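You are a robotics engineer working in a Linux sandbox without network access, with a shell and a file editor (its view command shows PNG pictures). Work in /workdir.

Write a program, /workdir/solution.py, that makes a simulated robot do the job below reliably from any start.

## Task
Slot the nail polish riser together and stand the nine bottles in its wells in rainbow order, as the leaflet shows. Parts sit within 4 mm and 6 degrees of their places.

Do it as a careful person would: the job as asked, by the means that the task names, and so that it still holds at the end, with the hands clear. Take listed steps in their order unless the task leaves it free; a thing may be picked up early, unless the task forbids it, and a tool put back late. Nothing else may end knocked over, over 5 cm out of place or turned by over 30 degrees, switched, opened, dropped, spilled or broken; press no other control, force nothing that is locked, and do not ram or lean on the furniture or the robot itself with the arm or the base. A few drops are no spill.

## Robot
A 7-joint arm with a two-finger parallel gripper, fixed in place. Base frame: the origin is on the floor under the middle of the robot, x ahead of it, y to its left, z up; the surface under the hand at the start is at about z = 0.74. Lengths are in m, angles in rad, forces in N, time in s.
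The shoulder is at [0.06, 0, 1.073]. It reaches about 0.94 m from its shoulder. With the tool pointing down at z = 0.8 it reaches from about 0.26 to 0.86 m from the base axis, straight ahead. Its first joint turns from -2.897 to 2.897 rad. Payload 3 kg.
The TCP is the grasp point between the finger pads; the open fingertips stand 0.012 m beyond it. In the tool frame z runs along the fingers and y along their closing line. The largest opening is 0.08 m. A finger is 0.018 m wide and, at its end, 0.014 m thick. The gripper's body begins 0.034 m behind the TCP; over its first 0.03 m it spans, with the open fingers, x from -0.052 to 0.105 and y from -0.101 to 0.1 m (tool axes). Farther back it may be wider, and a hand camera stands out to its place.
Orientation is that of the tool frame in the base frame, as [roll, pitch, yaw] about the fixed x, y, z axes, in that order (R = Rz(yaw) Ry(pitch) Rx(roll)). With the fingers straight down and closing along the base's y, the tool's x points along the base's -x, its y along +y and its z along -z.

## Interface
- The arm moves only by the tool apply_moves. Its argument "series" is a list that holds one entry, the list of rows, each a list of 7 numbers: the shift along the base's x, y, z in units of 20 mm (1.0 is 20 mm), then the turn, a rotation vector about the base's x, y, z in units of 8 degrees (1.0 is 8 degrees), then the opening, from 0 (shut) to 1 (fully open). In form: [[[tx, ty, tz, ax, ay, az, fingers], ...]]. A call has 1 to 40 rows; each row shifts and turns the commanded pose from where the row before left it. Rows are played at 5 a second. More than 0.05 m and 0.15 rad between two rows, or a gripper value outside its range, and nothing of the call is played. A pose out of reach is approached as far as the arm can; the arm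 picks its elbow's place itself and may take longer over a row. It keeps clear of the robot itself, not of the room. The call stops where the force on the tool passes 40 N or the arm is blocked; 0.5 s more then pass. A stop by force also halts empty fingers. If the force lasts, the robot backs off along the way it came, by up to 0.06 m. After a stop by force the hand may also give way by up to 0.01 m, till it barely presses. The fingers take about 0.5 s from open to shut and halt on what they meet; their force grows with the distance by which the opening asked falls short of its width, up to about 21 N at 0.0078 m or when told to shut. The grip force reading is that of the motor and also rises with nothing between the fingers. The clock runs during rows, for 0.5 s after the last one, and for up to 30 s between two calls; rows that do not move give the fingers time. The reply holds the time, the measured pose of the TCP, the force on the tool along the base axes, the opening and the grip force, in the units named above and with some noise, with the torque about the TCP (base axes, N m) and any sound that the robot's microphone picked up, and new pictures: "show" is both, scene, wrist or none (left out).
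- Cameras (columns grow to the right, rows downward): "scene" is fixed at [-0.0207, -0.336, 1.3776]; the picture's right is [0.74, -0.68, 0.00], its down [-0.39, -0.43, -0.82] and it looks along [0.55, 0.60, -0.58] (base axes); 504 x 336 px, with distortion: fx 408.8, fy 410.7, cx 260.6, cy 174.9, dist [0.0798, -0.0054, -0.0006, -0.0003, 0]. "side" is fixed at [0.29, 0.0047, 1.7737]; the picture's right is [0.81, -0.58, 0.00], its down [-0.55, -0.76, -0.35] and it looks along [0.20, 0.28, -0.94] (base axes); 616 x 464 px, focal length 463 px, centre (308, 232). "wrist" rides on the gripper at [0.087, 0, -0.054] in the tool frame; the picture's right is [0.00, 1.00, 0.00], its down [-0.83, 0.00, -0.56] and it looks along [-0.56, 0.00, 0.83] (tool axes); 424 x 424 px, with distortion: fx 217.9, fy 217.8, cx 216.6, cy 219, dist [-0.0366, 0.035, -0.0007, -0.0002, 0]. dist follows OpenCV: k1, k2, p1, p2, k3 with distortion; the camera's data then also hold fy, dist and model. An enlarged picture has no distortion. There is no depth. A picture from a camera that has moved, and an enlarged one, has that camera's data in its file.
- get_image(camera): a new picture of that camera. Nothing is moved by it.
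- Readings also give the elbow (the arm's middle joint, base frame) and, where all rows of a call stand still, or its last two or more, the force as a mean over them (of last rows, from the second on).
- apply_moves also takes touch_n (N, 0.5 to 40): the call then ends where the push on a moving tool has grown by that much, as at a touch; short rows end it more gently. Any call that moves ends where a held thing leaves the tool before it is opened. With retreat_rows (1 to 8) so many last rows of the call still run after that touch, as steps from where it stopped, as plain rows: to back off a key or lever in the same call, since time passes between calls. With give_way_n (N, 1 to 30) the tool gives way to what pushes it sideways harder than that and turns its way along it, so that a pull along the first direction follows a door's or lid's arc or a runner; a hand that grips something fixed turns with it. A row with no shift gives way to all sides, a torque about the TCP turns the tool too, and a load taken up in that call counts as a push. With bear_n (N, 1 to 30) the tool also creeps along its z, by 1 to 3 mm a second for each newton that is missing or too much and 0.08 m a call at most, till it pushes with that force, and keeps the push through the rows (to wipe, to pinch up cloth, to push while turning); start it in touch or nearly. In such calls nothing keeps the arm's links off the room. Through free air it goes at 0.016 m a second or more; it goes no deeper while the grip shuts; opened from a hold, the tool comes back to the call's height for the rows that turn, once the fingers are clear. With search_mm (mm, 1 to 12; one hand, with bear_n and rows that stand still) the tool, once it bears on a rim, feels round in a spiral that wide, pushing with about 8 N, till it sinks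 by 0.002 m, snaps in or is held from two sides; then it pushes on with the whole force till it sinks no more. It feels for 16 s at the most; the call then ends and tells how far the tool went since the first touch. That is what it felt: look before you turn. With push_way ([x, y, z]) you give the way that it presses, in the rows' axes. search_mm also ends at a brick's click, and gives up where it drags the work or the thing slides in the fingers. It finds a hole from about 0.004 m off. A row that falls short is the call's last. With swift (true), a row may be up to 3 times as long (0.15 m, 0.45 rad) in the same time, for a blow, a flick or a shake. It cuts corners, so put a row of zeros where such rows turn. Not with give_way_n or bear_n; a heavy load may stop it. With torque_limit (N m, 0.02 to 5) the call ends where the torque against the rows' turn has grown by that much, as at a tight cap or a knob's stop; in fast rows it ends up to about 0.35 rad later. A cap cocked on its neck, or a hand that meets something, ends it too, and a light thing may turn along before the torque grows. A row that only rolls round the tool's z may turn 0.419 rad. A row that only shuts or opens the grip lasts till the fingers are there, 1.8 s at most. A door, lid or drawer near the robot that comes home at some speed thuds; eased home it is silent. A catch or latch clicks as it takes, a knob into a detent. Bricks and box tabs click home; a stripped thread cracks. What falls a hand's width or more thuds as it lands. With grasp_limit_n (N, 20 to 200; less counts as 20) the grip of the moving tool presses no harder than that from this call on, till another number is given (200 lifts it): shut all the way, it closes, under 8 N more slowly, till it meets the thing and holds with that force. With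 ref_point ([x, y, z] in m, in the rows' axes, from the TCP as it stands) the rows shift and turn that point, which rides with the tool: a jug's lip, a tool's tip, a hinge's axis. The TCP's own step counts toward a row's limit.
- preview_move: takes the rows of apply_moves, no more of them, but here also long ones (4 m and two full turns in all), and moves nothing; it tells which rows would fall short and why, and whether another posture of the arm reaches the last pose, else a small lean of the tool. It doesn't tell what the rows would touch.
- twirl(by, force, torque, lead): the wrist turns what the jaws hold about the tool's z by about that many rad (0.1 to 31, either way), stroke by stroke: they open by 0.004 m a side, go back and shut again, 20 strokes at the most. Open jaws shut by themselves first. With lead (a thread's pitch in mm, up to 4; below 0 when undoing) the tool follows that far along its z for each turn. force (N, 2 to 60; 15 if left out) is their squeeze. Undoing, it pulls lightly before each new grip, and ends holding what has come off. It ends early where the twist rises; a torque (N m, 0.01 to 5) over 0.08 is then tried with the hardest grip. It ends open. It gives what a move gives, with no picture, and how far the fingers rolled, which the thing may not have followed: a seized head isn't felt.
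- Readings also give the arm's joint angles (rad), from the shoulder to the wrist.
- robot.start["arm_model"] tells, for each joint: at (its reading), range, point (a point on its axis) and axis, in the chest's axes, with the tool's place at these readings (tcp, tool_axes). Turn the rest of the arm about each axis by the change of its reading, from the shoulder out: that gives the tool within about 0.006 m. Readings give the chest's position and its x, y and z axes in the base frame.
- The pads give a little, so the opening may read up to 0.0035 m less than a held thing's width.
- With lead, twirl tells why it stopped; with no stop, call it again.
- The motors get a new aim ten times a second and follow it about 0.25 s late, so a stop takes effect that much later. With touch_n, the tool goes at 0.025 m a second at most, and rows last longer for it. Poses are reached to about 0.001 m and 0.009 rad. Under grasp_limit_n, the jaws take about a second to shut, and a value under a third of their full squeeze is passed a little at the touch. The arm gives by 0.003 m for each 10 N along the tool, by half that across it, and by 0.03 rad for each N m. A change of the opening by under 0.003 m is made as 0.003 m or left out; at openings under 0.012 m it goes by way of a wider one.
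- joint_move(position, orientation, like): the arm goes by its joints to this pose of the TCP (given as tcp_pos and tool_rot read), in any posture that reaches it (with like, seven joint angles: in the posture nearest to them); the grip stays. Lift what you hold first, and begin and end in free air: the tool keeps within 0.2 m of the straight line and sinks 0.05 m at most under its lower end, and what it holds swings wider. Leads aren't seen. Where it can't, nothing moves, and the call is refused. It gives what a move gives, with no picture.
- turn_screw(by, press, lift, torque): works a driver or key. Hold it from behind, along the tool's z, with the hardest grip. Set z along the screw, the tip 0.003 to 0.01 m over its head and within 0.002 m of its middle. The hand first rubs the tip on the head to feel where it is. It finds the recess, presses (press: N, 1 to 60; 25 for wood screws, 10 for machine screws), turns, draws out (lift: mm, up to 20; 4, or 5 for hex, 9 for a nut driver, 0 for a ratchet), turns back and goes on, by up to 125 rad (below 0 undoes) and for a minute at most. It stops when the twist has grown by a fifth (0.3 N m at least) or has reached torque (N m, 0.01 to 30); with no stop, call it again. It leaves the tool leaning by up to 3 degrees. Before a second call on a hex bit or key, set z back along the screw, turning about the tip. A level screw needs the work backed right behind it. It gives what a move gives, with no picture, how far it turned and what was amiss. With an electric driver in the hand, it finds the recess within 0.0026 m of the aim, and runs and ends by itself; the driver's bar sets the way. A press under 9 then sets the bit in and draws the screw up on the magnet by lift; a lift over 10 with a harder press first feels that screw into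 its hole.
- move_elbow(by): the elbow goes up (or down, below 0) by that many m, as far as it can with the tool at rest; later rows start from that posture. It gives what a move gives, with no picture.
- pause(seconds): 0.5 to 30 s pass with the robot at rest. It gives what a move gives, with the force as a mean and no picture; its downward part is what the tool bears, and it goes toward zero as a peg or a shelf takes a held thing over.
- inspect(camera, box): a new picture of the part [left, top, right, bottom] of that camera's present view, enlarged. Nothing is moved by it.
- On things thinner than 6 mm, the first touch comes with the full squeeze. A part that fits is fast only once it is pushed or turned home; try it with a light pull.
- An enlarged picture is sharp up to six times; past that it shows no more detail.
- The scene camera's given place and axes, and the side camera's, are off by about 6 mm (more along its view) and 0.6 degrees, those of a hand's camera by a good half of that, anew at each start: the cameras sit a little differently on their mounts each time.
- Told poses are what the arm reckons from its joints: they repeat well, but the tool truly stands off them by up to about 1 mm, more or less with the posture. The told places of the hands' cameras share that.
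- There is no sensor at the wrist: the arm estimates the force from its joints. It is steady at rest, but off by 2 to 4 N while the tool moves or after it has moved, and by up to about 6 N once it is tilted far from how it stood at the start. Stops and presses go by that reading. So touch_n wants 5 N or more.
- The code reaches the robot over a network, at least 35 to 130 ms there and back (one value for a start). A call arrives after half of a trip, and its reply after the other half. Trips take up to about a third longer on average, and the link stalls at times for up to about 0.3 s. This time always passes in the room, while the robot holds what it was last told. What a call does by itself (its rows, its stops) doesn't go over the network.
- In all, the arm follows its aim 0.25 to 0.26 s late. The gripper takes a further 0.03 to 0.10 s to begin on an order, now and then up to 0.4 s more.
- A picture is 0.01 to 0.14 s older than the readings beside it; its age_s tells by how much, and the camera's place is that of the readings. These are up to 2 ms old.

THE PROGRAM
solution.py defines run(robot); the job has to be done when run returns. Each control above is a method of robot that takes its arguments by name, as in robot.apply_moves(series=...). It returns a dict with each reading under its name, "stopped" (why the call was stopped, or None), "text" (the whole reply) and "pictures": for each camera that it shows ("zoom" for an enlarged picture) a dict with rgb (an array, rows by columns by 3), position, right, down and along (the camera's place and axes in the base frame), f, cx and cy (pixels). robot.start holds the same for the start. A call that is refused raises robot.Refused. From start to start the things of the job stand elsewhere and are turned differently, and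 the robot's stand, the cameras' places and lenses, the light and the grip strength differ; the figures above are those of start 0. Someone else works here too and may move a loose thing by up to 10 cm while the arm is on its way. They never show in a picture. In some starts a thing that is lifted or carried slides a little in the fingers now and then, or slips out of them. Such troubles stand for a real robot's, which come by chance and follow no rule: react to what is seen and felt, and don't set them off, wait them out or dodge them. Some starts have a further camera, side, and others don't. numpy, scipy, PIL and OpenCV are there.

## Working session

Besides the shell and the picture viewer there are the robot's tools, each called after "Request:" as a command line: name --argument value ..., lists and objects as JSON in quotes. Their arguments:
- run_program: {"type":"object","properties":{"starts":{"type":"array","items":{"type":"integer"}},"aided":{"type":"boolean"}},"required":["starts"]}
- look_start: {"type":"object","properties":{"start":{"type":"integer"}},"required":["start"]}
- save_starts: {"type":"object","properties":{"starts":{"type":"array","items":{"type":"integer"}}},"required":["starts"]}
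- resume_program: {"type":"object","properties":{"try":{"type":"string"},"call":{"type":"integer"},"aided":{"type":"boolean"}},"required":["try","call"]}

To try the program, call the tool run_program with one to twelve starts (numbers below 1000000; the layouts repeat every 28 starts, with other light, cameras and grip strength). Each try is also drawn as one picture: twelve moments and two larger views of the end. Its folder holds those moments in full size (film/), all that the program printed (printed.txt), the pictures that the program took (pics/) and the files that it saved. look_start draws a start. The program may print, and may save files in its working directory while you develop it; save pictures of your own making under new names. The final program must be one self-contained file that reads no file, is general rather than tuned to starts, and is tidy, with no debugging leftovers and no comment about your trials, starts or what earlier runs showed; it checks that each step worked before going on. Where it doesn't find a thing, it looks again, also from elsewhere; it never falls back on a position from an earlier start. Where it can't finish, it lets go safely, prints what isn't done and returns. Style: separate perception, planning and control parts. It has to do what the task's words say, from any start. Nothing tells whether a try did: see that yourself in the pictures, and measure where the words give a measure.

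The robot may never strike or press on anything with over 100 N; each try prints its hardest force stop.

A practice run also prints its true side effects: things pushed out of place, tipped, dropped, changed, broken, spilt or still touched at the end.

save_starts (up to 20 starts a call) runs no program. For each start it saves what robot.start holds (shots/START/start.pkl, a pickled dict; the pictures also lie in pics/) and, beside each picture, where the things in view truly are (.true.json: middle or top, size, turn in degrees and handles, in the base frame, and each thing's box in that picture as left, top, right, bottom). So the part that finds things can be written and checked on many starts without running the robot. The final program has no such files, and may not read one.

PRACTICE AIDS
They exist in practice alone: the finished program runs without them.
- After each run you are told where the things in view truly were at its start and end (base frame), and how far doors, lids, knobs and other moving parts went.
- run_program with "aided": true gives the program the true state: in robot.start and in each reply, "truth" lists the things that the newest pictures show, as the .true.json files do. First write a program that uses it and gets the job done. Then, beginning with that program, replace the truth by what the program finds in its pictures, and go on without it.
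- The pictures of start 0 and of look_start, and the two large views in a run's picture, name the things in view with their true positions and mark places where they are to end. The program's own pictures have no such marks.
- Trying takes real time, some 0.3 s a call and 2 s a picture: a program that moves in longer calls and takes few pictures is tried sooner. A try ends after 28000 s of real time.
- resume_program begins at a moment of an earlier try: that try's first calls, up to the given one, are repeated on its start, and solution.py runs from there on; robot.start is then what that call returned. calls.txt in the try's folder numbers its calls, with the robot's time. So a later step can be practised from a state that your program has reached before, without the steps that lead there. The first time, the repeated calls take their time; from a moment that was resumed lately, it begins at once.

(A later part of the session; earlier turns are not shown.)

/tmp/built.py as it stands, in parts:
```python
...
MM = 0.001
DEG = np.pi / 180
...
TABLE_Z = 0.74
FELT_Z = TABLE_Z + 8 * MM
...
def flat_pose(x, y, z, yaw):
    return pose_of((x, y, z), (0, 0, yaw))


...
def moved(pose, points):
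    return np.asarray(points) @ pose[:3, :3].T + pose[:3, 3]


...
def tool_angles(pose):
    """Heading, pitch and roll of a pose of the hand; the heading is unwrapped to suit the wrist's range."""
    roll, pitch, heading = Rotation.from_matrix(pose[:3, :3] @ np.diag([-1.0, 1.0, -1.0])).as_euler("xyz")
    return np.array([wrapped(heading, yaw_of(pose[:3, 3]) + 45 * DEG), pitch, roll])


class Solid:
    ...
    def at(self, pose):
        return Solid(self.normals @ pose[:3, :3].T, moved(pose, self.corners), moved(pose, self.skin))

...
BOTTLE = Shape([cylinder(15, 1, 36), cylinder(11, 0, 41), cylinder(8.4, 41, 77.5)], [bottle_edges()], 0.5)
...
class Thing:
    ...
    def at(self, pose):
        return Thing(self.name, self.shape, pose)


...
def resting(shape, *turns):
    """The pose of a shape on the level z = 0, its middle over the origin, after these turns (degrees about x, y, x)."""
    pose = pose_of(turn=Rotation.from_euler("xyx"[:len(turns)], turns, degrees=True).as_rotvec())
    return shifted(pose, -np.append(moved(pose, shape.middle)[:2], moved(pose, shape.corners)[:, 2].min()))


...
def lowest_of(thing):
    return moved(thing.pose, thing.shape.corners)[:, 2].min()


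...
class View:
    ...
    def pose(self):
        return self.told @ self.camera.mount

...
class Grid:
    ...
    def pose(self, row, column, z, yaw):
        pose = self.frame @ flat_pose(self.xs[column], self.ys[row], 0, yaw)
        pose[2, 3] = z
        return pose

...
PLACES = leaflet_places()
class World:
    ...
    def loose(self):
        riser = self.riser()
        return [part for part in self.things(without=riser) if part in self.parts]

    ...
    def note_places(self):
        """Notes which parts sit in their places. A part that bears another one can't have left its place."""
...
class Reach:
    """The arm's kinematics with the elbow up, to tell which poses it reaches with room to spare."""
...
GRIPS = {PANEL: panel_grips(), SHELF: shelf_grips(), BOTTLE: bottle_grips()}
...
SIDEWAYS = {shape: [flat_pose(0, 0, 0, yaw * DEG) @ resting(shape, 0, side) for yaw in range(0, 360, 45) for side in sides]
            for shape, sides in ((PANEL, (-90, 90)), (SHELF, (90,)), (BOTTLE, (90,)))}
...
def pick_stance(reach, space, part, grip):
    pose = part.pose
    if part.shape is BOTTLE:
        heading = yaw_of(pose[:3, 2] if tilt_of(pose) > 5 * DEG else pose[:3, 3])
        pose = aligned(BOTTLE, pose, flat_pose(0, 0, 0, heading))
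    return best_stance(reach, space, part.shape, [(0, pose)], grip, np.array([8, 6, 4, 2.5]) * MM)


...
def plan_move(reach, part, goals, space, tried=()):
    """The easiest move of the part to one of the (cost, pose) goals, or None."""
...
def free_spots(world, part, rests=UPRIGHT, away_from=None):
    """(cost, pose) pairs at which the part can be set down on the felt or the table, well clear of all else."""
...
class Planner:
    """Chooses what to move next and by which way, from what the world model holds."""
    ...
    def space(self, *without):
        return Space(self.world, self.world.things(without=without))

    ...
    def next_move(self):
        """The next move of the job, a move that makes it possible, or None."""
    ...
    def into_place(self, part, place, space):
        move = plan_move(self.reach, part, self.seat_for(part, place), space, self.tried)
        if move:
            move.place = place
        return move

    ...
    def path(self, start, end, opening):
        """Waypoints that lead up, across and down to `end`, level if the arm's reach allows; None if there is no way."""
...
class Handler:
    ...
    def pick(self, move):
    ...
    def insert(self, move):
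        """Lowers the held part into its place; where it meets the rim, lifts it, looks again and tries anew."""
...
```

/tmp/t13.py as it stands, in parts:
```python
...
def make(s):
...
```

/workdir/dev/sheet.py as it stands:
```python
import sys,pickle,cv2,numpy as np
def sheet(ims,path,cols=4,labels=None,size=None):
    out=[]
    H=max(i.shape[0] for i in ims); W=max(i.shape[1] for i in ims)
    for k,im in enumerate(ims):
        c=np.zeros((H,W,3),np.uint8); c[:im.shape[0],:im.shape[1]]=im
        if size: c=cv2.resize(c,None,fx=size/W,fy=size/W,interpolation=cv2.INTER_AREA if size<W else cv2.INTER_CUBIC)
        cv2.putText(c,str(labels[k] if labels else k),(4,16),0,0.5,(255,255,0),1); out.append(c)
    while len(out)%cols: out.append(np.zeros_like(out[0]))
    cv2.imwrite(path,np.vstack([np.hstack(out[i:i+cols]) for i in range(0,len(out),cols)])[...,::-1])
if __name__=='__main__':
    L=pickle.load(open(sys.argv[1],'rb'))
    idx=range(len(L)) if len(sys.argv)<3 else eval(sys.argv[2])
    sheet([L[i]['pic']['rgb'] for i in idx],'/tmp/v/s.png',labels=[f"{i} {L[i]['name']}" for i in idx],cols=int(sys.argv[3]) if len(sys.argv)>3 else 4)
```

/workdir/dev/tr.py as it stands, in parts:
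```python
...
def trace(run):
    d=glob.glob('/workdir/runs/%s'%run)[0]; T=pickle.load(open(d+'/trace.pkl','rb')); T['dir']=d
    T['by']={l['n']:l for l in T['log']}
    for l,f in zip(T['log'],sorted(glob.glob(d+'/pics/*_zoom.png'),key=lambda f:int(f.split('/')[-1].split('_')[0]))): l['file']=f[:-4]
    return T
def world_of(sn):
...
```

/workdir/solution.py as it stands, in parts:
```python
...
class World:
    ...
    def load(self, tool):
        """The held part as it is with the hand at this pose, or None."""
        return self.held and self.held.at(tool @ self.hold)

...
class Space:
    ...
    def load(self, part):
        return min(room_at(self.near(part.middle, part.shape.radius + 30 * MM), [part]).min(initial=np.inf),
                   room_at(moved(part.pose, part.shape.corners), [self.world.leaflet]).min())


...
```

View /tmp/v/a.png

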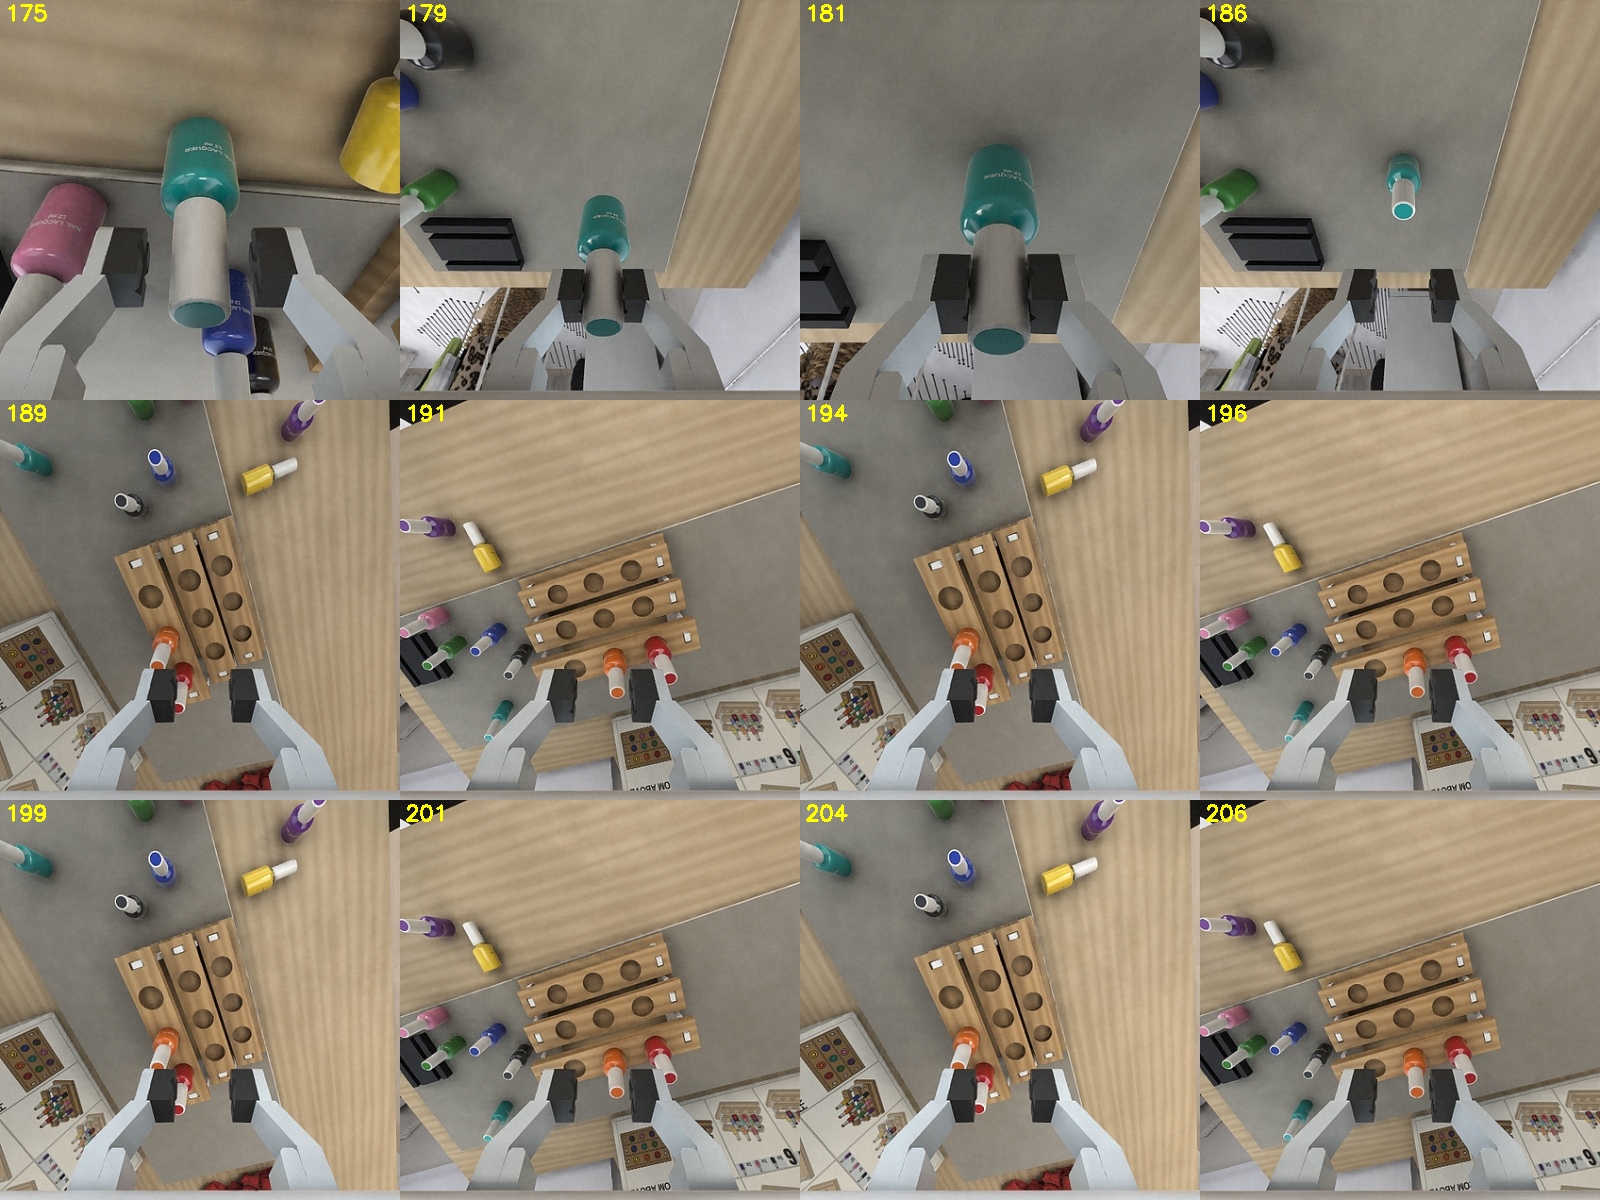

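```bash
cd /workdir; cat > /tmp/t61.py <<'EOF'
import sys; sys.path.insert(0,'/workdir/dev'); sys.path.insert(0,'/tmp')
from lib import *
from t13 import make, layout
def state(y=(.421,.129),yaw=180,parked=True):
    W,reach=make(4)
    by={p.name:p for p in W.parts}
    for pl,n in zip(PLACES[:7],['panel 1','panel 2','shelf 1','shelf 2','shelf 3','red','orange']):
        by[n].pose=W.base.pose@pl.pose; W.note_places()
    if parked: by['teal'].pose=flat_pose(.739,.011,FELT_Z,0)
    by['yellow'].pose=flat_pose(*y,TABLE_Z,yaw*DEG)@resting(BOTTLE,0,90)
    return W,Planner(reach,W),by
if __name__=='__main__':
  for y,yaw in (((.421,.129),180),((.421,.129),185),((.421,.129),190),((.421,.135),182)):
    W,P,by=state(y,yaw)
    t=time.time(); m=P.next_move()
    print(y,yaw,by['yellow'].pose[:3,2],m and (m.part.name,m.place and m.place.name,round(m.cost,1),m.grip.width,(tool_angles(m.pick.tool)/DEG).round()),'%.0fs'%(time.time()-t))
    p=by['yellow']
    for nm,sp in (('all',P.space(p)),('bare',P.space(p,*W.loose()))):
      for g in GRIPS[BOTTLE]:
        s=pick_stance(P.reach,sp,p,g)
        if s: print('   ',nm,g.width,(tool_angles(g.pose)/DEG).round(),(tool_angles(s.tool)/DEG).round(),round(s.cost,1))
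EOF
python /tmp/t61.py
```

```text
(0.421, 0.129) 180 [-1.  0.  0.] ('yellow', None, np.float64(4.1), 0.03, array([180.,   0.,   0.])) 26s
    all 0.03 [  0. -90.   0.] [180.   0.   0.] 0.2
    all 0.03 [ 0. 90. -0.] [-0.  0.  0.] 0.8
    bare 0.03 [  0. -90.   0.] [180.   0.   0.] 0.2
    bare 0.03 [ 0. 90. -0.] [-0.  0.  0.] 0.8
(0.421, 0.129) 185 [-1.   -0.09  0.  ] ('yellow', None, np.float64(4.3), 0.03, array([185.,   0.,  -0.])) 26s
    all 0.03 [  0. -90.   0.] [185.   0.  -0.] 0.3
    all 0.03 [ 0. 90. -0.] [5. 0. 0.] 0.8
    bare 0.03 [  0. -90.   0.] [185.   0.  -0.] 0.3
    bare 0.03 [ 0. 90. -0.] [5. 0. 0.] 0.8
(0.421, 0.129) 190 [-0.98 -0.17  0.  ] ('yellow', None, np.float64(5.6), 0.03, array([10.,  0.,  0.])) 24s
    all 0.03 [ 0. 90. -0.] [10.  0.  0.] 0.9
    bare 0.03 [ 0. 90. -0.] [10.  0.  0.] 0.7
(0.421, 0.135) 182 [-1.   -0.03  0.  ] ('yellow', None, np.float64(4.1), 0.03, array([182.,   0.,   0.])) 24s
    all 0.03 [  0. -90.   0.] [182.   0.   0.] 0.2
    all 0.03 [ 0. 90. -0.] [2. 0. 0.] 0.7
    bare 0.03 [  0. -90.   0.] [182.   0.   0.] 0.2
    bare 0.03 [ 0. 90. -0.] [2. 0. 0.] 0.7<sys>:0: UserWarning: Gimbal lock detected. Setting third angle to zero since it is not possible to uniquely determine all angles.
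```

Request:
save_starts --starts '[116,115,119]'

```text
shots/116: start.pkl, pics/000_scene.true.json, pics/000_wrist.true.json, pics/000_side.true.json
shots/115: start.pkl, pics/000_scene.true.json, pics/000_wrist.true.json, pics/000_side.true.json
shots/119: start.pkl, pics/000_scene.true.json, pics/000_wrist.true.json, pics/000_side.true.json
```

```bash
cd /workdir; cat runs/023_start116/pics/189_zoom.json; head -20 runs/023_start116/calls.txt; cat src/20_views.py
```

```text
{"position": [0.5396, 0.1766, 1.1087], "right": [-0.949, 0.3151, -0.0005], "down": [0.2972, 0.896, 0.33], "along": [0.1045, 0.313, -0.944], "f": 217.3, "cx": 216.2, "cy": 218.0, "age_s": 0.043}1 4.8 s apply_moves
2 4.8 s inspect
3 8.0 s apply_moves
4 8.1 s inspect
5 11.4 s apply_moves
6 11.5 s inspect
7 19.9 s apply_moves
8 20.0 s inspect
9 24.0 s apply_moves
10 24.1 s inspect
11 26.3 s apply_moves
12 26.3 s inspect
13 30.8 s apply_moves
14 30.8 s inspect
15 34.4 s apply_moves
16 34.5 s inspect
17 49.9 s apply_moves
18 50.0 s inspect
19 54.5 s apply_moves
20 54.5 s inspect


# ======================================================================================
# Perception
# ======================================================================================

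def ramp(values, low, high):
    """0 at `low`, 1 at `high`, linear between and level beyond."""
    return np.clip((values - low) / (high - low), 0, 1).astype(np.float32)


def sample(image, pixels, outside=0.0):
    """The image's values at these (column, row) positions, interpolated."""
    flat = np.asarray(pixels, np.float32).reshape(-1, 2)
    padded = np.zeros((-(-len(flat) // 1024) * 1024 + 1024, 2), np.float32)
    padded[:len(flat)] = flat
    values = cv2.remap(image, padded.reshape(-1, 1024, 2), None, cv2.INTER_LINEAR,
                       borderMode=cv2.BORDER_CONSTANT, borderValue=(outside,) * 4)
    return values.reshape(len(padded), -1)[:len(flat)].reshape(pixels.shape[:-1] + image.shape[2:])


def camera_pose(picture):
    return frame_of(picture["position"], picture["right"], picture["down"], picture["along"])


@dataclass
class Camera:
    """What has been learnt of a camera: its true place against its told one, and how the grey felt looks to it."""
    mount: np.ndarray = field(default_factory=pose_of)
    grey: np.ndarray = field(default_factory=lambda: np.full(3, 110, np.float32))


class View:
    """A picture with its camera, and with the hand and its load where the camera rides on the hand."""

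    def __init__(self, picture, camera=None, tool=None, opening=OPEN, load=None):
        rgb = np.asarray(picture["rgb"])
        self.f, self.centre = picture["f"], np.array([picture["cx"], picture["cy"]])
        self.size = np.array(rgb.shape[1::-1])
        if picture.get("dist") is not None:
            lens = np.array([[self.f, 0, self.centre[0]], [0, picture.get("fy", self.f), self.centre[1]], [0, 0, 1]])
            pinhole = np.array([[self.f, 0, self.centre[0]], [0, self.f, self.centre[1]], [0, 0, 1]])
            rgb = cv2.undistort(rgb, lens, np.asarray(picture["dist"], float), None, pinhole)
        self.rgb = rgb
        self.image = cv2.GaussianBlur(rgb.astype(np.float32), (0, 0), 0.6)
        self.told = camera_pose(picture)
        self.camera, self.tool = camera or Camera(), tool
        self.free = np.ones(rgb.shape[:2], np.float32)
        self.clear = self.free
        if tool is not None:
            hand = hand_solids(round(opening / MM))
            self.free = 1 - self.cover([moved(tool, solid.corners) for solid in hand[:7]], 2 * MM)
            carried = [] if load is None else [moved(load.pose, solid.corners) for solid in load.shape.solids]
            self.clear = self.free * (1 - self.cover(carried, 2 * MM))
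        self.cache = {}

    @property
    def pose(self):
        return self.told @ self.camera.mount

    @property
    def eye(self):
        return self.pose[:3, 3]

    def project(self, points):
        """Pixel positions of points; those behind the camera come out far off the picture."""
        local = moved(inverse(self.pose), points)
        pixels = self.f * local[..., :2] / np.maximum(local[..., 2:], 1e-3) + self.centre
        return np.where(local[..., 2:] > 1e-3, np.clip(pixels, -2e4, 2e4), -2e4)

    def cover(self, hulls, margin):
        """A mask of the pixels that convex bodies with these corners take up."""
        mask = np.zeros(self.rgb.shape[:2], np.uint8)
        for corners in hulls:
            grown = corners + margin * unit(corners - corners.mean(0))
            if (moved(inverse(self.pose), grown)[:, 2] > 2e-3).all():
                cv2.fillConvexPoly(mask, cv2.convexHull(np.round(self.project(grown)).astype(np.int32)), 1)
        return mask.astype(np.float32)


class Grid:
    """A level raster over part of the table, for pictures redrawn as seen from straight above."""

    def __init__(self, frame, xs, ys, cell):
        self.frame, self.cell = frame, cell
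        self.xs, self.ys = np.arange(*xs, cell), np.arange(*ys, cell)

    def points(self, z):
        xs, ys = np.meshgrid(self.xs, self.ys)
        points = moved(self.frame, np.stack([xs, ys, np.zeros_like(xs)], -1))
        points[..., 2] = z
        return points

    def redraw(self, view, image, z):
        """The image on the level z, and a mask of the cells that it shows with the raster's area behind them."""
        pixels = view.project(self.points(z))
        eye, stretch = moved(inverse(self.frame), view.eye), (view.eye[2] - TABLE_Z) / max(view.eye[2] - z, MM)
        within = [np.abs(e + (ticks - e) * stretch - ticks.mean()) <= np.ptp(ticks) / 2
                  for e, ticks in zip(eye, (self.xs, self.ys))]
        shown = (sample(view.clear, pixels) > 0.99) & np.outer(within[1], within[0])
        return sample(image, pixels), shown.astype(np.float32)

    def blend(self, views, image_of, z):
        """The mean of the views' images on the level z, and a mask of the cells that any of them shows."""
        images, masks = zip(*(self.redraw(view, image_of(view), z) for view in views))
        count = sum(masks)
        return sum(image * mask for image, mask in zip(images, masks)) / np.maximum(count, 1), np.minimum(count, 1)

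    def pose(self, row, column, z, yaw):
        pose = self.frame @ flat_pose(self.xs[column], self.ys[row], 0, yaw)
        pose[2, 3] = z
        return pose

    def gather(self, image, offsets, yaw):
        """For each cell, the image at these offsets from it, turned by `yaw`: one layer for each offset."""
        steps = np.round(moved(flat_pose(0, 0, 0, yaw), offsets)[:, :2] / self.cell).astype(int)
        pad = np.abs(steps).max()
        padded = np.pad(image, pad)
        height, width = image.shape
        return [padded[pad + dy:pad + dy + height, pad + dx:pad + dx + width] for dx, dy in steps]
```

```bash
cd /workdir; cat > dev/replay.py <<'EOF'
"""Replays a final-build try from its saved pictures: python dev/replay.py RUN START [n pictures]"""
import sys,glob,json,pickle,os
import numpy as np, cv2
from scipy.spatial.transform import Rotation
run,start=sys.argv[1],sys.argv[2]; limit=int(sys.argv[3]) if len(sys.argv)>3 else 999
src=open(f'/workdir/runs/{run}/solution.py').read()+open('/workdir/dev/trace.py').read()
G={'__name__':'sol'}
import types; mod=types.ModuleType('sol'); sys.modules['sol']=mod; G=mod.__dict__
exec(compile(src,'sol','exec'),G)
pics=sorted(glob.glob(f'/workdir/runs/{run}/pics/*_zoom.png'),key=lambda f:int(f.split('/')[-1].split('_')[0]))
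calls=[l.split() for l in open(f'/workdir/runs/{run}/calls.txt')]
class Robot:
    class Refused(Exception): pass
    start=pickle.load(open(f'/workdir/shots/{start}/start.pkl','rb'))
    n=0; k=0
    def pic(s):
        f=pics[s.k]; p=json.load(open(f[:-4]+'.json')); p['rgb']=cv2.imread(f)[...,::-1].copy(); return p
    def job(s):
        f=sys._getframe()
        while not isinstance(f.f_locals.get('self'),G['Job']): f=f.f_back
        return f.f_locals['self']
    def check(s,name):
        if s.k>=min(limit,len(pics)) or calls[s.n][3]!=name: raise RuntimeError('replay ends at call %d picture %d'%(s.n+1,s.k))
        s.n+=1; return float(calls[s.n-1][1])
    def apply_moves(s,series,**kw):
        t=s.check('apply_moves'); J=s.job(); A=J.arm
        pose=G['camera_pose'](s.pic())@G['inverse'](A.eye) if calls[s.n][3]=='inspect' else A.aim
        w=A.opening if A.opening>0 else J.move.grip.width
        stop='touch' if kw.get('touch_n') in (6,7,14) else None
        return dict(tcp_pos=pose[:3,3],tool_rot=Rotation.from_matrix(pose[:3,:3]).as_euler('xyz'),width=w,stopped=stop,clock=t)
    def inspect(s,**kw):
        t=s.check('inspect'); p=s.pic(); s.k+=1
        return dict(pictures=dict(zoom=p),clock=t)
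os.chdir(f'/workdir/runs/{run}')
G['run'](Robot())
EOF
time python dev/replay.py 023_start116 116 65 2>&1 | tail -5; grep -v "hold\|riser True" runs/023_start116/trace.txt | cut -c1-220 | tail -50
```

```text
  File "/workdir/dev/replay.py", line 23, in check
    if s.k>=min(limit,len(pics)) or calls[s.n][3]!=name: raise RuntimeError('replay ends at call %d picture %d'%(s.n+1,s.k))
                                                         ^^^^^^^^^^^^^^^^^^^^^^^^^^^^^^^^^^^^^^^^^^^^^^^^^^^^^^^^^^^^^^^^^^^
RuntimeError: replay ends at call 163 picture 65

 100   222   measure shelf 2 True m 0.92 n 194 [-0.1  0.1  0.2 -0.1  0.  -0. ] 
 102   225 PUT shelf 2 -> top shelf
 104   228   measure panel 2 True m 0.80 n 60 [ 0.  0. -0.  0. -0.  0.] 
 106   232   measure panel 2 True m 0.94 n 30 [ 0.   0.1  0.   0.  -0.1 -0. ] 
 109   236   PRESS 7 height 0.6 [-0.7 -0.5  0.4 -0.1 -0.1 -0.2]
 112   239   measure shelf 2 True m 0.97 n 169 [-0.4 -0.6 -0.2  0.  -0.2 -0.1] 
 112   239 PICK orange -> orange cost 0.1 at [ 0.632 -0.026  0.785] tilt 1 pick [13.  1. -0.] put [-60.   0.   0.] open 34 real 64s
 114   245   measure orange True m 0.95 n 137 [0.5 0.9 0.2 0.  0.  0. ] 
 116   249   measure orange True m 0.90 n 139 [-0.5  0.   0.5  0.   0.   0. ] 
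 118   252 PUT orange -> orange
 120   256   measure shelf 2 True m 0.85 n 153 [-0.1  0.   0.1 -0.   0.2 -0. ] 
 122   260   measure shelf 2 True m 0.98 n 107 [-0.1 -0.1  0.   0.   0.1  0. ] 
 125   263   PRESS 7 height 0.3 [0.  0.7 0.2 0.3 0.2 0. ]
 128   266   measure orange True m 0.95 n 114 [ 0.3  0.5  0.2  0.1  0.3 -0. ] 
 128   266 PICK red -> red cost 1.3 at [0.372 0.154 0.778] tilt 1 pick [22.  9. -1.] put [-75.  10.   0.] open 34 real 67s
 130   272   measure red True m 0.93 n 137 [-0.4 -0.8  0.1  0.   0.   0. ] 
 132   277   measure red True m 0.89 n 138 [-0.3  0.1  0.   0.   0.   0. ] 
 134   279 PUT red -> red
 136   284   measure shelf 2 True m 0.99 n 72 [-0.1 -0.1 -0.   0.  -0.  -0. ] 
 138   287   measure shelf 2 True m 0.98 n 52 [-0.2  0.   0.   0.  -0.  -0. ] 
 141   291   PRESS 7 height 1.1 [ 0.7  0.   1.  -0.4 -0.2 -0. ]
 144   294   measure red True m 0.94 n 114 [ 0.2 -0.4  0.1 -0.   0.2 -0. ] 
 144   294 PICK teal -> None cost 0.6 at [0.465 0.052 0.779] tilt 0 pick [ 6. -0. -0.] put [-90.   0.   0.] open 34 real 124s
 146   328   measure teal True m 0.96 n 138 [-0.8 -1.  -0.3  0.   0.   0. ] 
 148   333   measure teal True m 0.90 n 138 [-0.   0.4 -0.1  0.   0.   0. ] 
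 150   336 PUT teal -> None
 158   349   measure teal True m 0.93 n 137 [ 1.4  0.5  3.5 -0.   0.5 -0. ] 
 162   390 find -> missing []
 162   390 SETBACK the next part can't be seen or can't be got at
 162   390 Traceback (most recent call last):
  File "sol", line 2165, in run
  File "sol", line 2075, in run
  File "sol", line 2049, in work
  File "sol", line 2121, in g
  File "sol", line 2026, in step
  File "sol", line 1999, in search
  File "sol", line 1789, in search
  File "sol", line 1743, in views_of
  File "sol", line 1730, in travel
  File "sol", line 1683, in follow
  File "sol", line 1668, in play
  File "sol", line 2102, in g
  File "/workdir/dev/replay.py", line 26, in apply_moves
    t=s.check('apply_moves'); J=s.job(); A=J.arm
  File "/workdir/dev/replay.py", line 23, in check
    if s.k>=min(limit,len(pics)) or calls[s.n][3]!=name: raise RuntimeError('replay ends at call %d picture %d'%(s.n+1,s.k))
                                                         ^^^^^^^^^^^^^^^^^^^^^^^^^^^^^^^^^^^^^^^^^^^^^^^^^^^^^^^^^^^^^^^^^^^
RuntimeError: replay ends at call 163 picture 65

 162   390 END real 228s cpu 229s mem 239
real	3m49.664s
user	3m48.317s
sys	0m0.504s
```

```bash
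cd /workdir; cat > /tmp/t62.py <<'EOF'
import sys; sys.path.insert(0,'/workdir/dev')
from tr import *
import warnings; warnings.simplefilter('ignore')
T=trace('023_start116')
last=None
for l in T['log']:
    p=[t for t in l['world']['things'] if t[0]=='yellow'][0][1]
    if last is None or not np.allclose(p,last): print(l['n'],(moved(p,BOTTLE.middle)/MM).round(1),p[:3,2].round(3))
    last=p
W=world_of(T['end']); P=Planner(Reach(T['start']),W); p=W.by['yellow']
print((p.middle/MM).round(1),p.pose[:3,2].round(3),lowest_of(p),W.felt[:3,3])
sp=P.space(p)
for g in GRIPS[BOTTLE]:
    s=pick_stance(P.reach,sp,p,g)
    if s: print('   ',g.width,(tool_angles(g.pose)/DEG).round(),(tool_angles(s.tool)/DEG).round(),round(s.cost,1), s.tool[:3,3])
place=PLACES[7]
t=time.time()
spots=[spot for spot in free_spots(W,p) if P.into_place(p.at(spot[1]),place,sp)]
print(len(spots),[s[1][:2,3].round(2) for s in spots],time.time()-t)
side=free_spots(W,p,SIDEWAYS); print(len(side))
for c,s in side:
    m=plan_move(P.reach,p.at(s),spots[:4],sp); print(round(c,2),s[:3,3].round(2),s[:3,2].round(1),m and round(m.cost,1))
EOF
python /tmp/t62.py
```

```text
2 [650.  290.  778.7] [0. 0. 1.]
18 [420.4 133.  755. ] [-1.   -0.02  0.  ]
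22 [420.7 133.3 754.5] [-1.   -0.02 -0.01]
42 [420.2 133.5 753.5] [-1.   -0.01  0.03]
62 [420.3 133.7 753.3] [-1.    0.    0.04]
82 [420.6 133.7 753.6] [-1.   -0.01  0.03]
148 [421.3 127.6 753.2] [-1.   -0.04  0.01]
[420.8 126.6 752.4] [-1.   -0.05  0.01] 0.737148419485456 [0.66 0.29 0.74]
15 [array([ 0.38, -0.05]), array([ 0.42, -0.11]), array([0.36, 0.19]), array([0.36, 0.27]), array([0.36, 0.35]), array([ 0.72, -0.11]), array([0.44, 0.55]), array([0.38, 0.59]), array([0.36, 0.43]), array([0.36, 0.51]), array([0.66, 0.03]), array([0.42, 0.01]), array([0.52, 0.51]), array([0.34, 0.65]), array([ 0.68, -0.05])] 2.807011127471924
36
0.65 [ 0.38 -0.03  0.76] [-0. -1.  0.] 3.4
0.68 [ 0.37 -0.04  0.76] [ 0.7 -0.7  0. ] 4.4
0.72 [ 0.43 -0.08  0.76] [-0.7 -0.7  0. ] 4.2
0.74 [ 0.42 -0.09  0.76] [-0. -1.  0.] 3.4
0.78 [ 0.43 -0.1   0.76] [-0.7  0.7  0. ] None
0.8 [ 0.38 -0.11  0.76] [0. 1. 0.] None
0.82 [ 0.44 -0.11  0.76] [-1.  0.  0.] None
0.82 [0.36 0.19 0.76] [0. 1. 0.] 3.4
0.85 [ 0.36 -0.11  0.76] [ 1. -0.  0.] None
0.86 [ 0.37 -0.14  0.76] [0.7 0.7 0. ] None
0.9 [ 0.42 -0.17  0.76] [0. 1. 0.] None
0.93 [0.36 0.27 0.76] [-0. -1.  0.] None
0.94 [0.36 0.27 0.76] [0. 1. 0.] 3.4
1.08 [0.36 0.35 0.76] [-0. -1.  0.] 3.4
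1.09 [0.36 0.35 0.76] [0. 1. 0.] 3.4
1.15 [0.44 0.55 0.76] [0. 1. 0.] None
1.15 [0.43 0.54 0.76] [-0.7  0.7  0. ] 3.4
1.17 [0.41 0.54 0.76] [0.7 0.7 0. ] None
1.18 [0.44 0.55 0.76] [-1.  0.  0.] 3.4
1.19 [0.38 0.55 0.76] [ 1. -0.  0.] 3.4
1.24 [0.36 0.43 0.76] [-0. -1.  0.] 3.8
1.24 [0.45 0.6  0.76] [-0.7 -0.7  0. ] 3.8
1.24 [0.38 0.59 0.76] [0. 1. 0.] None
1.25 [0.36 0.43 0.76] [0. 1. 0.] 3.4
1.25 [0.39 0.6  0.76] [ 0.7 -0.7  0. ] 3.4
1.31 [0.44 0.63 0.76] [-0. -1.  0.] 3.8
1.37 [0.36 0.51 0.76] [0. 1. 0.] 4.2
1.37 [0.36 0.57 0.76] [-0. -1.  0.] 3.8
1.39 [0.35 0.58 0.76] [0.7 0.7 0. ] None
1.4 [0.38 0.67 0.76] [-0. -1.  0.] 3.8
1.41 [0.39 0.16 0.76] [-0.7  0.7  0. ] 3.4
1.44 [0.33 0.16 0.76] [0.7 0.7 0. ] 3.8
1.46 [0.39 0.22 0.76] [-0.7 -0.7  0. ] None
1.46 [0.41 0.66 0.76] [-0.7 -0.7  0. ] 3.4
1.5 [0.33 0.22 0.76] [ 0.7 -0.7  0. ] None
1.51 [0.4  0.17 0.76] [-1.  0.  0.] 5.1
```

```bash
cd /workdir; cat dev/ed.py; cat runs/023_start115/printed.txt runs/023_start119/printed.txt; (python dev/replay.py 023_start115 115 26 >/dev/null 2>&1 &  python dev/replay.py 023_start119 119 26 > /dev/null 2>&1; wait); for s in 115 119; do echo == $s; grep -v "^  File\|^    \|\^\^" runs/023_start$s/trace.txt | cut -c1-200 | head -50; done
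```

```text
def sub(p,a,b,n=1):
    p='/workdir/src/'+p if '/' not in p else p
    s=open(p).read(); assert s.count(a)>=1,(p,a); assert n!=1 or s.count(a)==1,('ambiguous',p,a); open(p,'w').write(s.replace(a,b))
def between(p,a,b,new):
    p='/workdir/src/'+p if '/' not in p else p
    s=open(p).read(); i=s.index(a); j=s.index(b,i) if b else len(s); open(p,'w').write(s[:i]+new+s[j:])
Setback: panel 2 has swung in the fingers
The riser is built and the nine bottles stand in rainbow order.
Setback: panel 1 has swung in the fingers
The riser is built and the nine bottles stand in rainbow order.
== 115
  16    34   riser True m 0.96 n 1150 [ 1.8 -0.9 -6.6  0.   0.3 -0.6] 
  16    34 find -> missing []
  20    54   riser True m 0.94 n 1028 [-0.3  0.   0.5 -0.   0.1  0. ] 
  20    54 find -> missing []
  20    54 surveyed; mount [-3.2 -1.8  7.8 -0.2 -0.2  0.6] real 27s
  20    54 PICK panel 2 -> right panel cost 0.5 at [ 0.616 -0.121  0.802] tilt 0 pick [-0.  0.  0.] put [93.  0.  0.] open 16 real 41s
  22    83   measure panel 2 True m 0.88 n 181 [ 0.   0.7 -1.1  0.2 -0.1 -0. ] 
  24    88   measure panel 2 True m 0.89 n 145 [ 0.5 -0.3  0.4 -0.1 -0.2 -0.2] 
  26    91 PUT panel 2 -> right panel
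  28    96   hold True m 0.91 n 115 [-0.  -0.3  0.4  0.   0.2  0.1] 
  28    96   riser True m 1.00 n 50 [ 0.5 -0.6 -0.  -0.  -0.1  0. ] 
  30    99   hold True m 0.89 n 115 [ 0.  -0.  -0.   0.  -0.   0.1] 
  30    99   riser True m 0.99 n 45 [-0.3 -0.2 -0.1 -0.  -0.   0. ] 
  33   103   hold True m 0.89 n 111 [ 0.  -0.1 -0.2  0.   1.7  0.1] 
  33   103   PRESS 7 height 9.7 [ 0.2 -2.   7.3 -1.9 -0.1 -0.1]
  35   104   hold True m 0.90 n 112 [-0.   0.   0.1  0.   0.1  0. ] 
  35   104   riser True m 0.98 n 43 [ 0.3 -0.3 -0.1 -0.  -0.  -0. ] 
  38   107   hold True m 0.87 n 99 [ 0.1 -0.1 -0.1 -0.   3.5  0.1] 
  38   107   PRESS 7 height 9.1 [ 0.7 -5.2  4.5 -3.5 -0.3 -0.2]
  40   109   hold True m 0.87 n 99 [-0.1 -0.1  0.1  0.   0.2  0. ] 
  40   109   riser True m 0.98 n 42 [ 0.2  0.3  0.1  0.  -0.  -0. ] 
  43   112   hold True m 0.87 n 92 [ 0.  -0.  -0.1  0.   3.   0.1] 
  43   112   PRESS 7 height 9.1 [ 0.5 -6.2  4.6 -3.5  0.  -0.1]
  45   113   hold True m 0.86 n 92 [-0.  -0.   0.1  0.   0.2 -0. ] 
  45   113 SETBACK panel 2 has swung in the fingers
  50   124   riser True m 0.93 n 422 [-0.  0. -0.  0. -0.  0.] 
  50   124 INSPECTED 2 views; base tilt 0.3  0
  50   124 PUT panel 2 -> right panel
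  52   130   hold True m 0.87 n 92 [-0.  -0.   0.1 -0.   0.1  0. ] 
  52   130   riser True m 0.99 n 48 [ 0.5  0.6  0.1  0.  -0.   0. ] 
  54   134   hold True m 0.88 n 92 [ 0.   0.   0.   0.   0.1 -0. ] 
  54   134   riser True m 0.97 n 41 [ 0.  -0.3 -0.1 -0.  -0.   0. ] 
  57   137   hold True m 0.88 n 92 [-0.  -0.  -0.1  0.   0.   0. ] 
  57   137   PRESS 7 height 0.9 [ 0.5  0.4  0.5  0.3 -0.1 -0.2]
  60   140   riser True m 0.98 n 49 [ 0.2  0.2  0.   0.   0.  -0. ] 
  60   140   measure panel 2 True m 0.84 n 148 [ 0.3  0.4  0.3  0.3 -0.1  0. ] 
  60   140 Traceback (most recent call last):
RuntimeError: replay ends at call 61 picture 26

  60   140 END real 47s cpu 47s mem 235
== 119
  16    34   riser True m 0.97 n 1150 [ 4.1 -0.6  4.8  0.  -0.6  0.4] 
  16    34 find -> missing []
  20    54   riser True m 0.94 n 937 [-0.2 -0.2 -0.5 -0.  -0.  -0. ] 
  20    54 find -> missing []
  20    54 surveyed; mount [-2.   2.8 -3.4 -0.5  0.2 -0.4] real 26s
  20    54 PICK panel 2 -> left panel cost 0.4 at [ 0.568 -0.121  0.803] tilt 0 pick [ 0.  0. -0.] put [108.   0.  -0.] open 16 real 40s
  22    82   measure panel 2 True m 0.84 n 192 [-0.1  0.   0.   0.2  0.  -0.1] 
  24    87   measure panel 2 True m 0.86 n 143 [ 0.  -0.1  0.2 -0.2 -0.2 -0. ] 
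  26    90 PUT panel 2 -> left panel
  28    95   hold True m 0.90 n 116 [-0.4 -0.5  0.3  0.1 -0.1 -0.2] 
  28    95   riser True m 0.93 n 73 [ 0.7  0.   0.1 -0.   0.   0. ] 
  30    98   hold True m 0.87 n 116 [-0.  -0.2  0.1 -0.1  0.1  0.1] 
  30    98   riser True m 0.89 n 48 [-0.1  0.3  0.1  0.   0.  -0. ] 
  33   102   hold True m 0.85 n 116 [ 0.3 -0.1 -0.5 -0.   1.7  0. ] 
  33   102   PRESS 7 height 10.5 [-0.  -2.6  8.1 -1.9 -0.1  0.2]
  35   103   hold True m 0.86 n 116 [-0.1 -0.1  0.   0.   0.1  0. ] 
  35   103   riser True m 0.85 n 48 [-0.3  0.4  0.1  0.   0.   0.1] 
  38   106   hold True m 0.81 n 114 [ 0.   0.   0.1 -0.   1.4  0. ] 
  38   106   PRESS 7 height 10.4 [ 0.3 -2.2  8.3 -1.6 -0.1 -0.2]
  40   107   hold True m 0.82 n 116 [-0.2 -0.   0.5  0.1  0.4  0. ] 
  40   107   riser True m 0.86 n 48 [-0.2 -0.3 -0.1 -0.   0.   0. ] 
  43   111   hold True m 0.80 n 115 [ 0.2  0.  -0.2 -0.   3.9  0. ] 
  43   111   PRESS 7 height 10.8 [ 0.  -7.7  5.5 -4.  -0.2  0.2]
  45   112   hold True m 0.84 n 110 [-0.1  0.   0.1 -0.   0.2 -0. ] 
  45   112   riser True m 0.86 n 51 [-0.1  0.1  0.   0.   0.   0. ] 
  48   115   hold True m 0.87 n 108 [-0.   0.  -0.2  0.   0.2  0. ] 
  48   115   PRESS 7 height 0.7 [-0.4  0.4  0.5 -0.1  0.5  0.1]
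  51   118   riser True m 0.97 n 62 [-0.  0.  0. -0. -0.  0.] 
  51   118   measure panel 2 True m 0.85 n 172 [-0.3  0.3  0.1 -0.1 -0.2  0.1] 
  55   125   riser True m 0.86 n 683 [ 0. -0. -0. -0. -0. -0.] 
  55   125 INSPECTED 2 views; base tilt 0.1  | left panel [-0.4  0.3  0.2 -0.3  0.1  0.2] 1
  55   125 PICK panel 1 -> right panel cost 0.1 at [ 0.568 -0.169  0.803] tilt 1 pick [-0. -0. -1.] put [108.   0.  -0.] open 24 real 46s
  57   134   measure panel 1 True m 0.83 n 191 [-0.4 -0.3 -0.4 -0.1  0.4  0.1] 
  59   139   measure panel 1 True m 0.84 n 143 [ 0.1 -0.8  0.4 -0.6 -0.1 -0.1] 
  59   139 Traceback (most recent call last):
RuntimeError: replay ends at call 60 picture 26

  59   139 END real 47s cpu 47s mem 241
```

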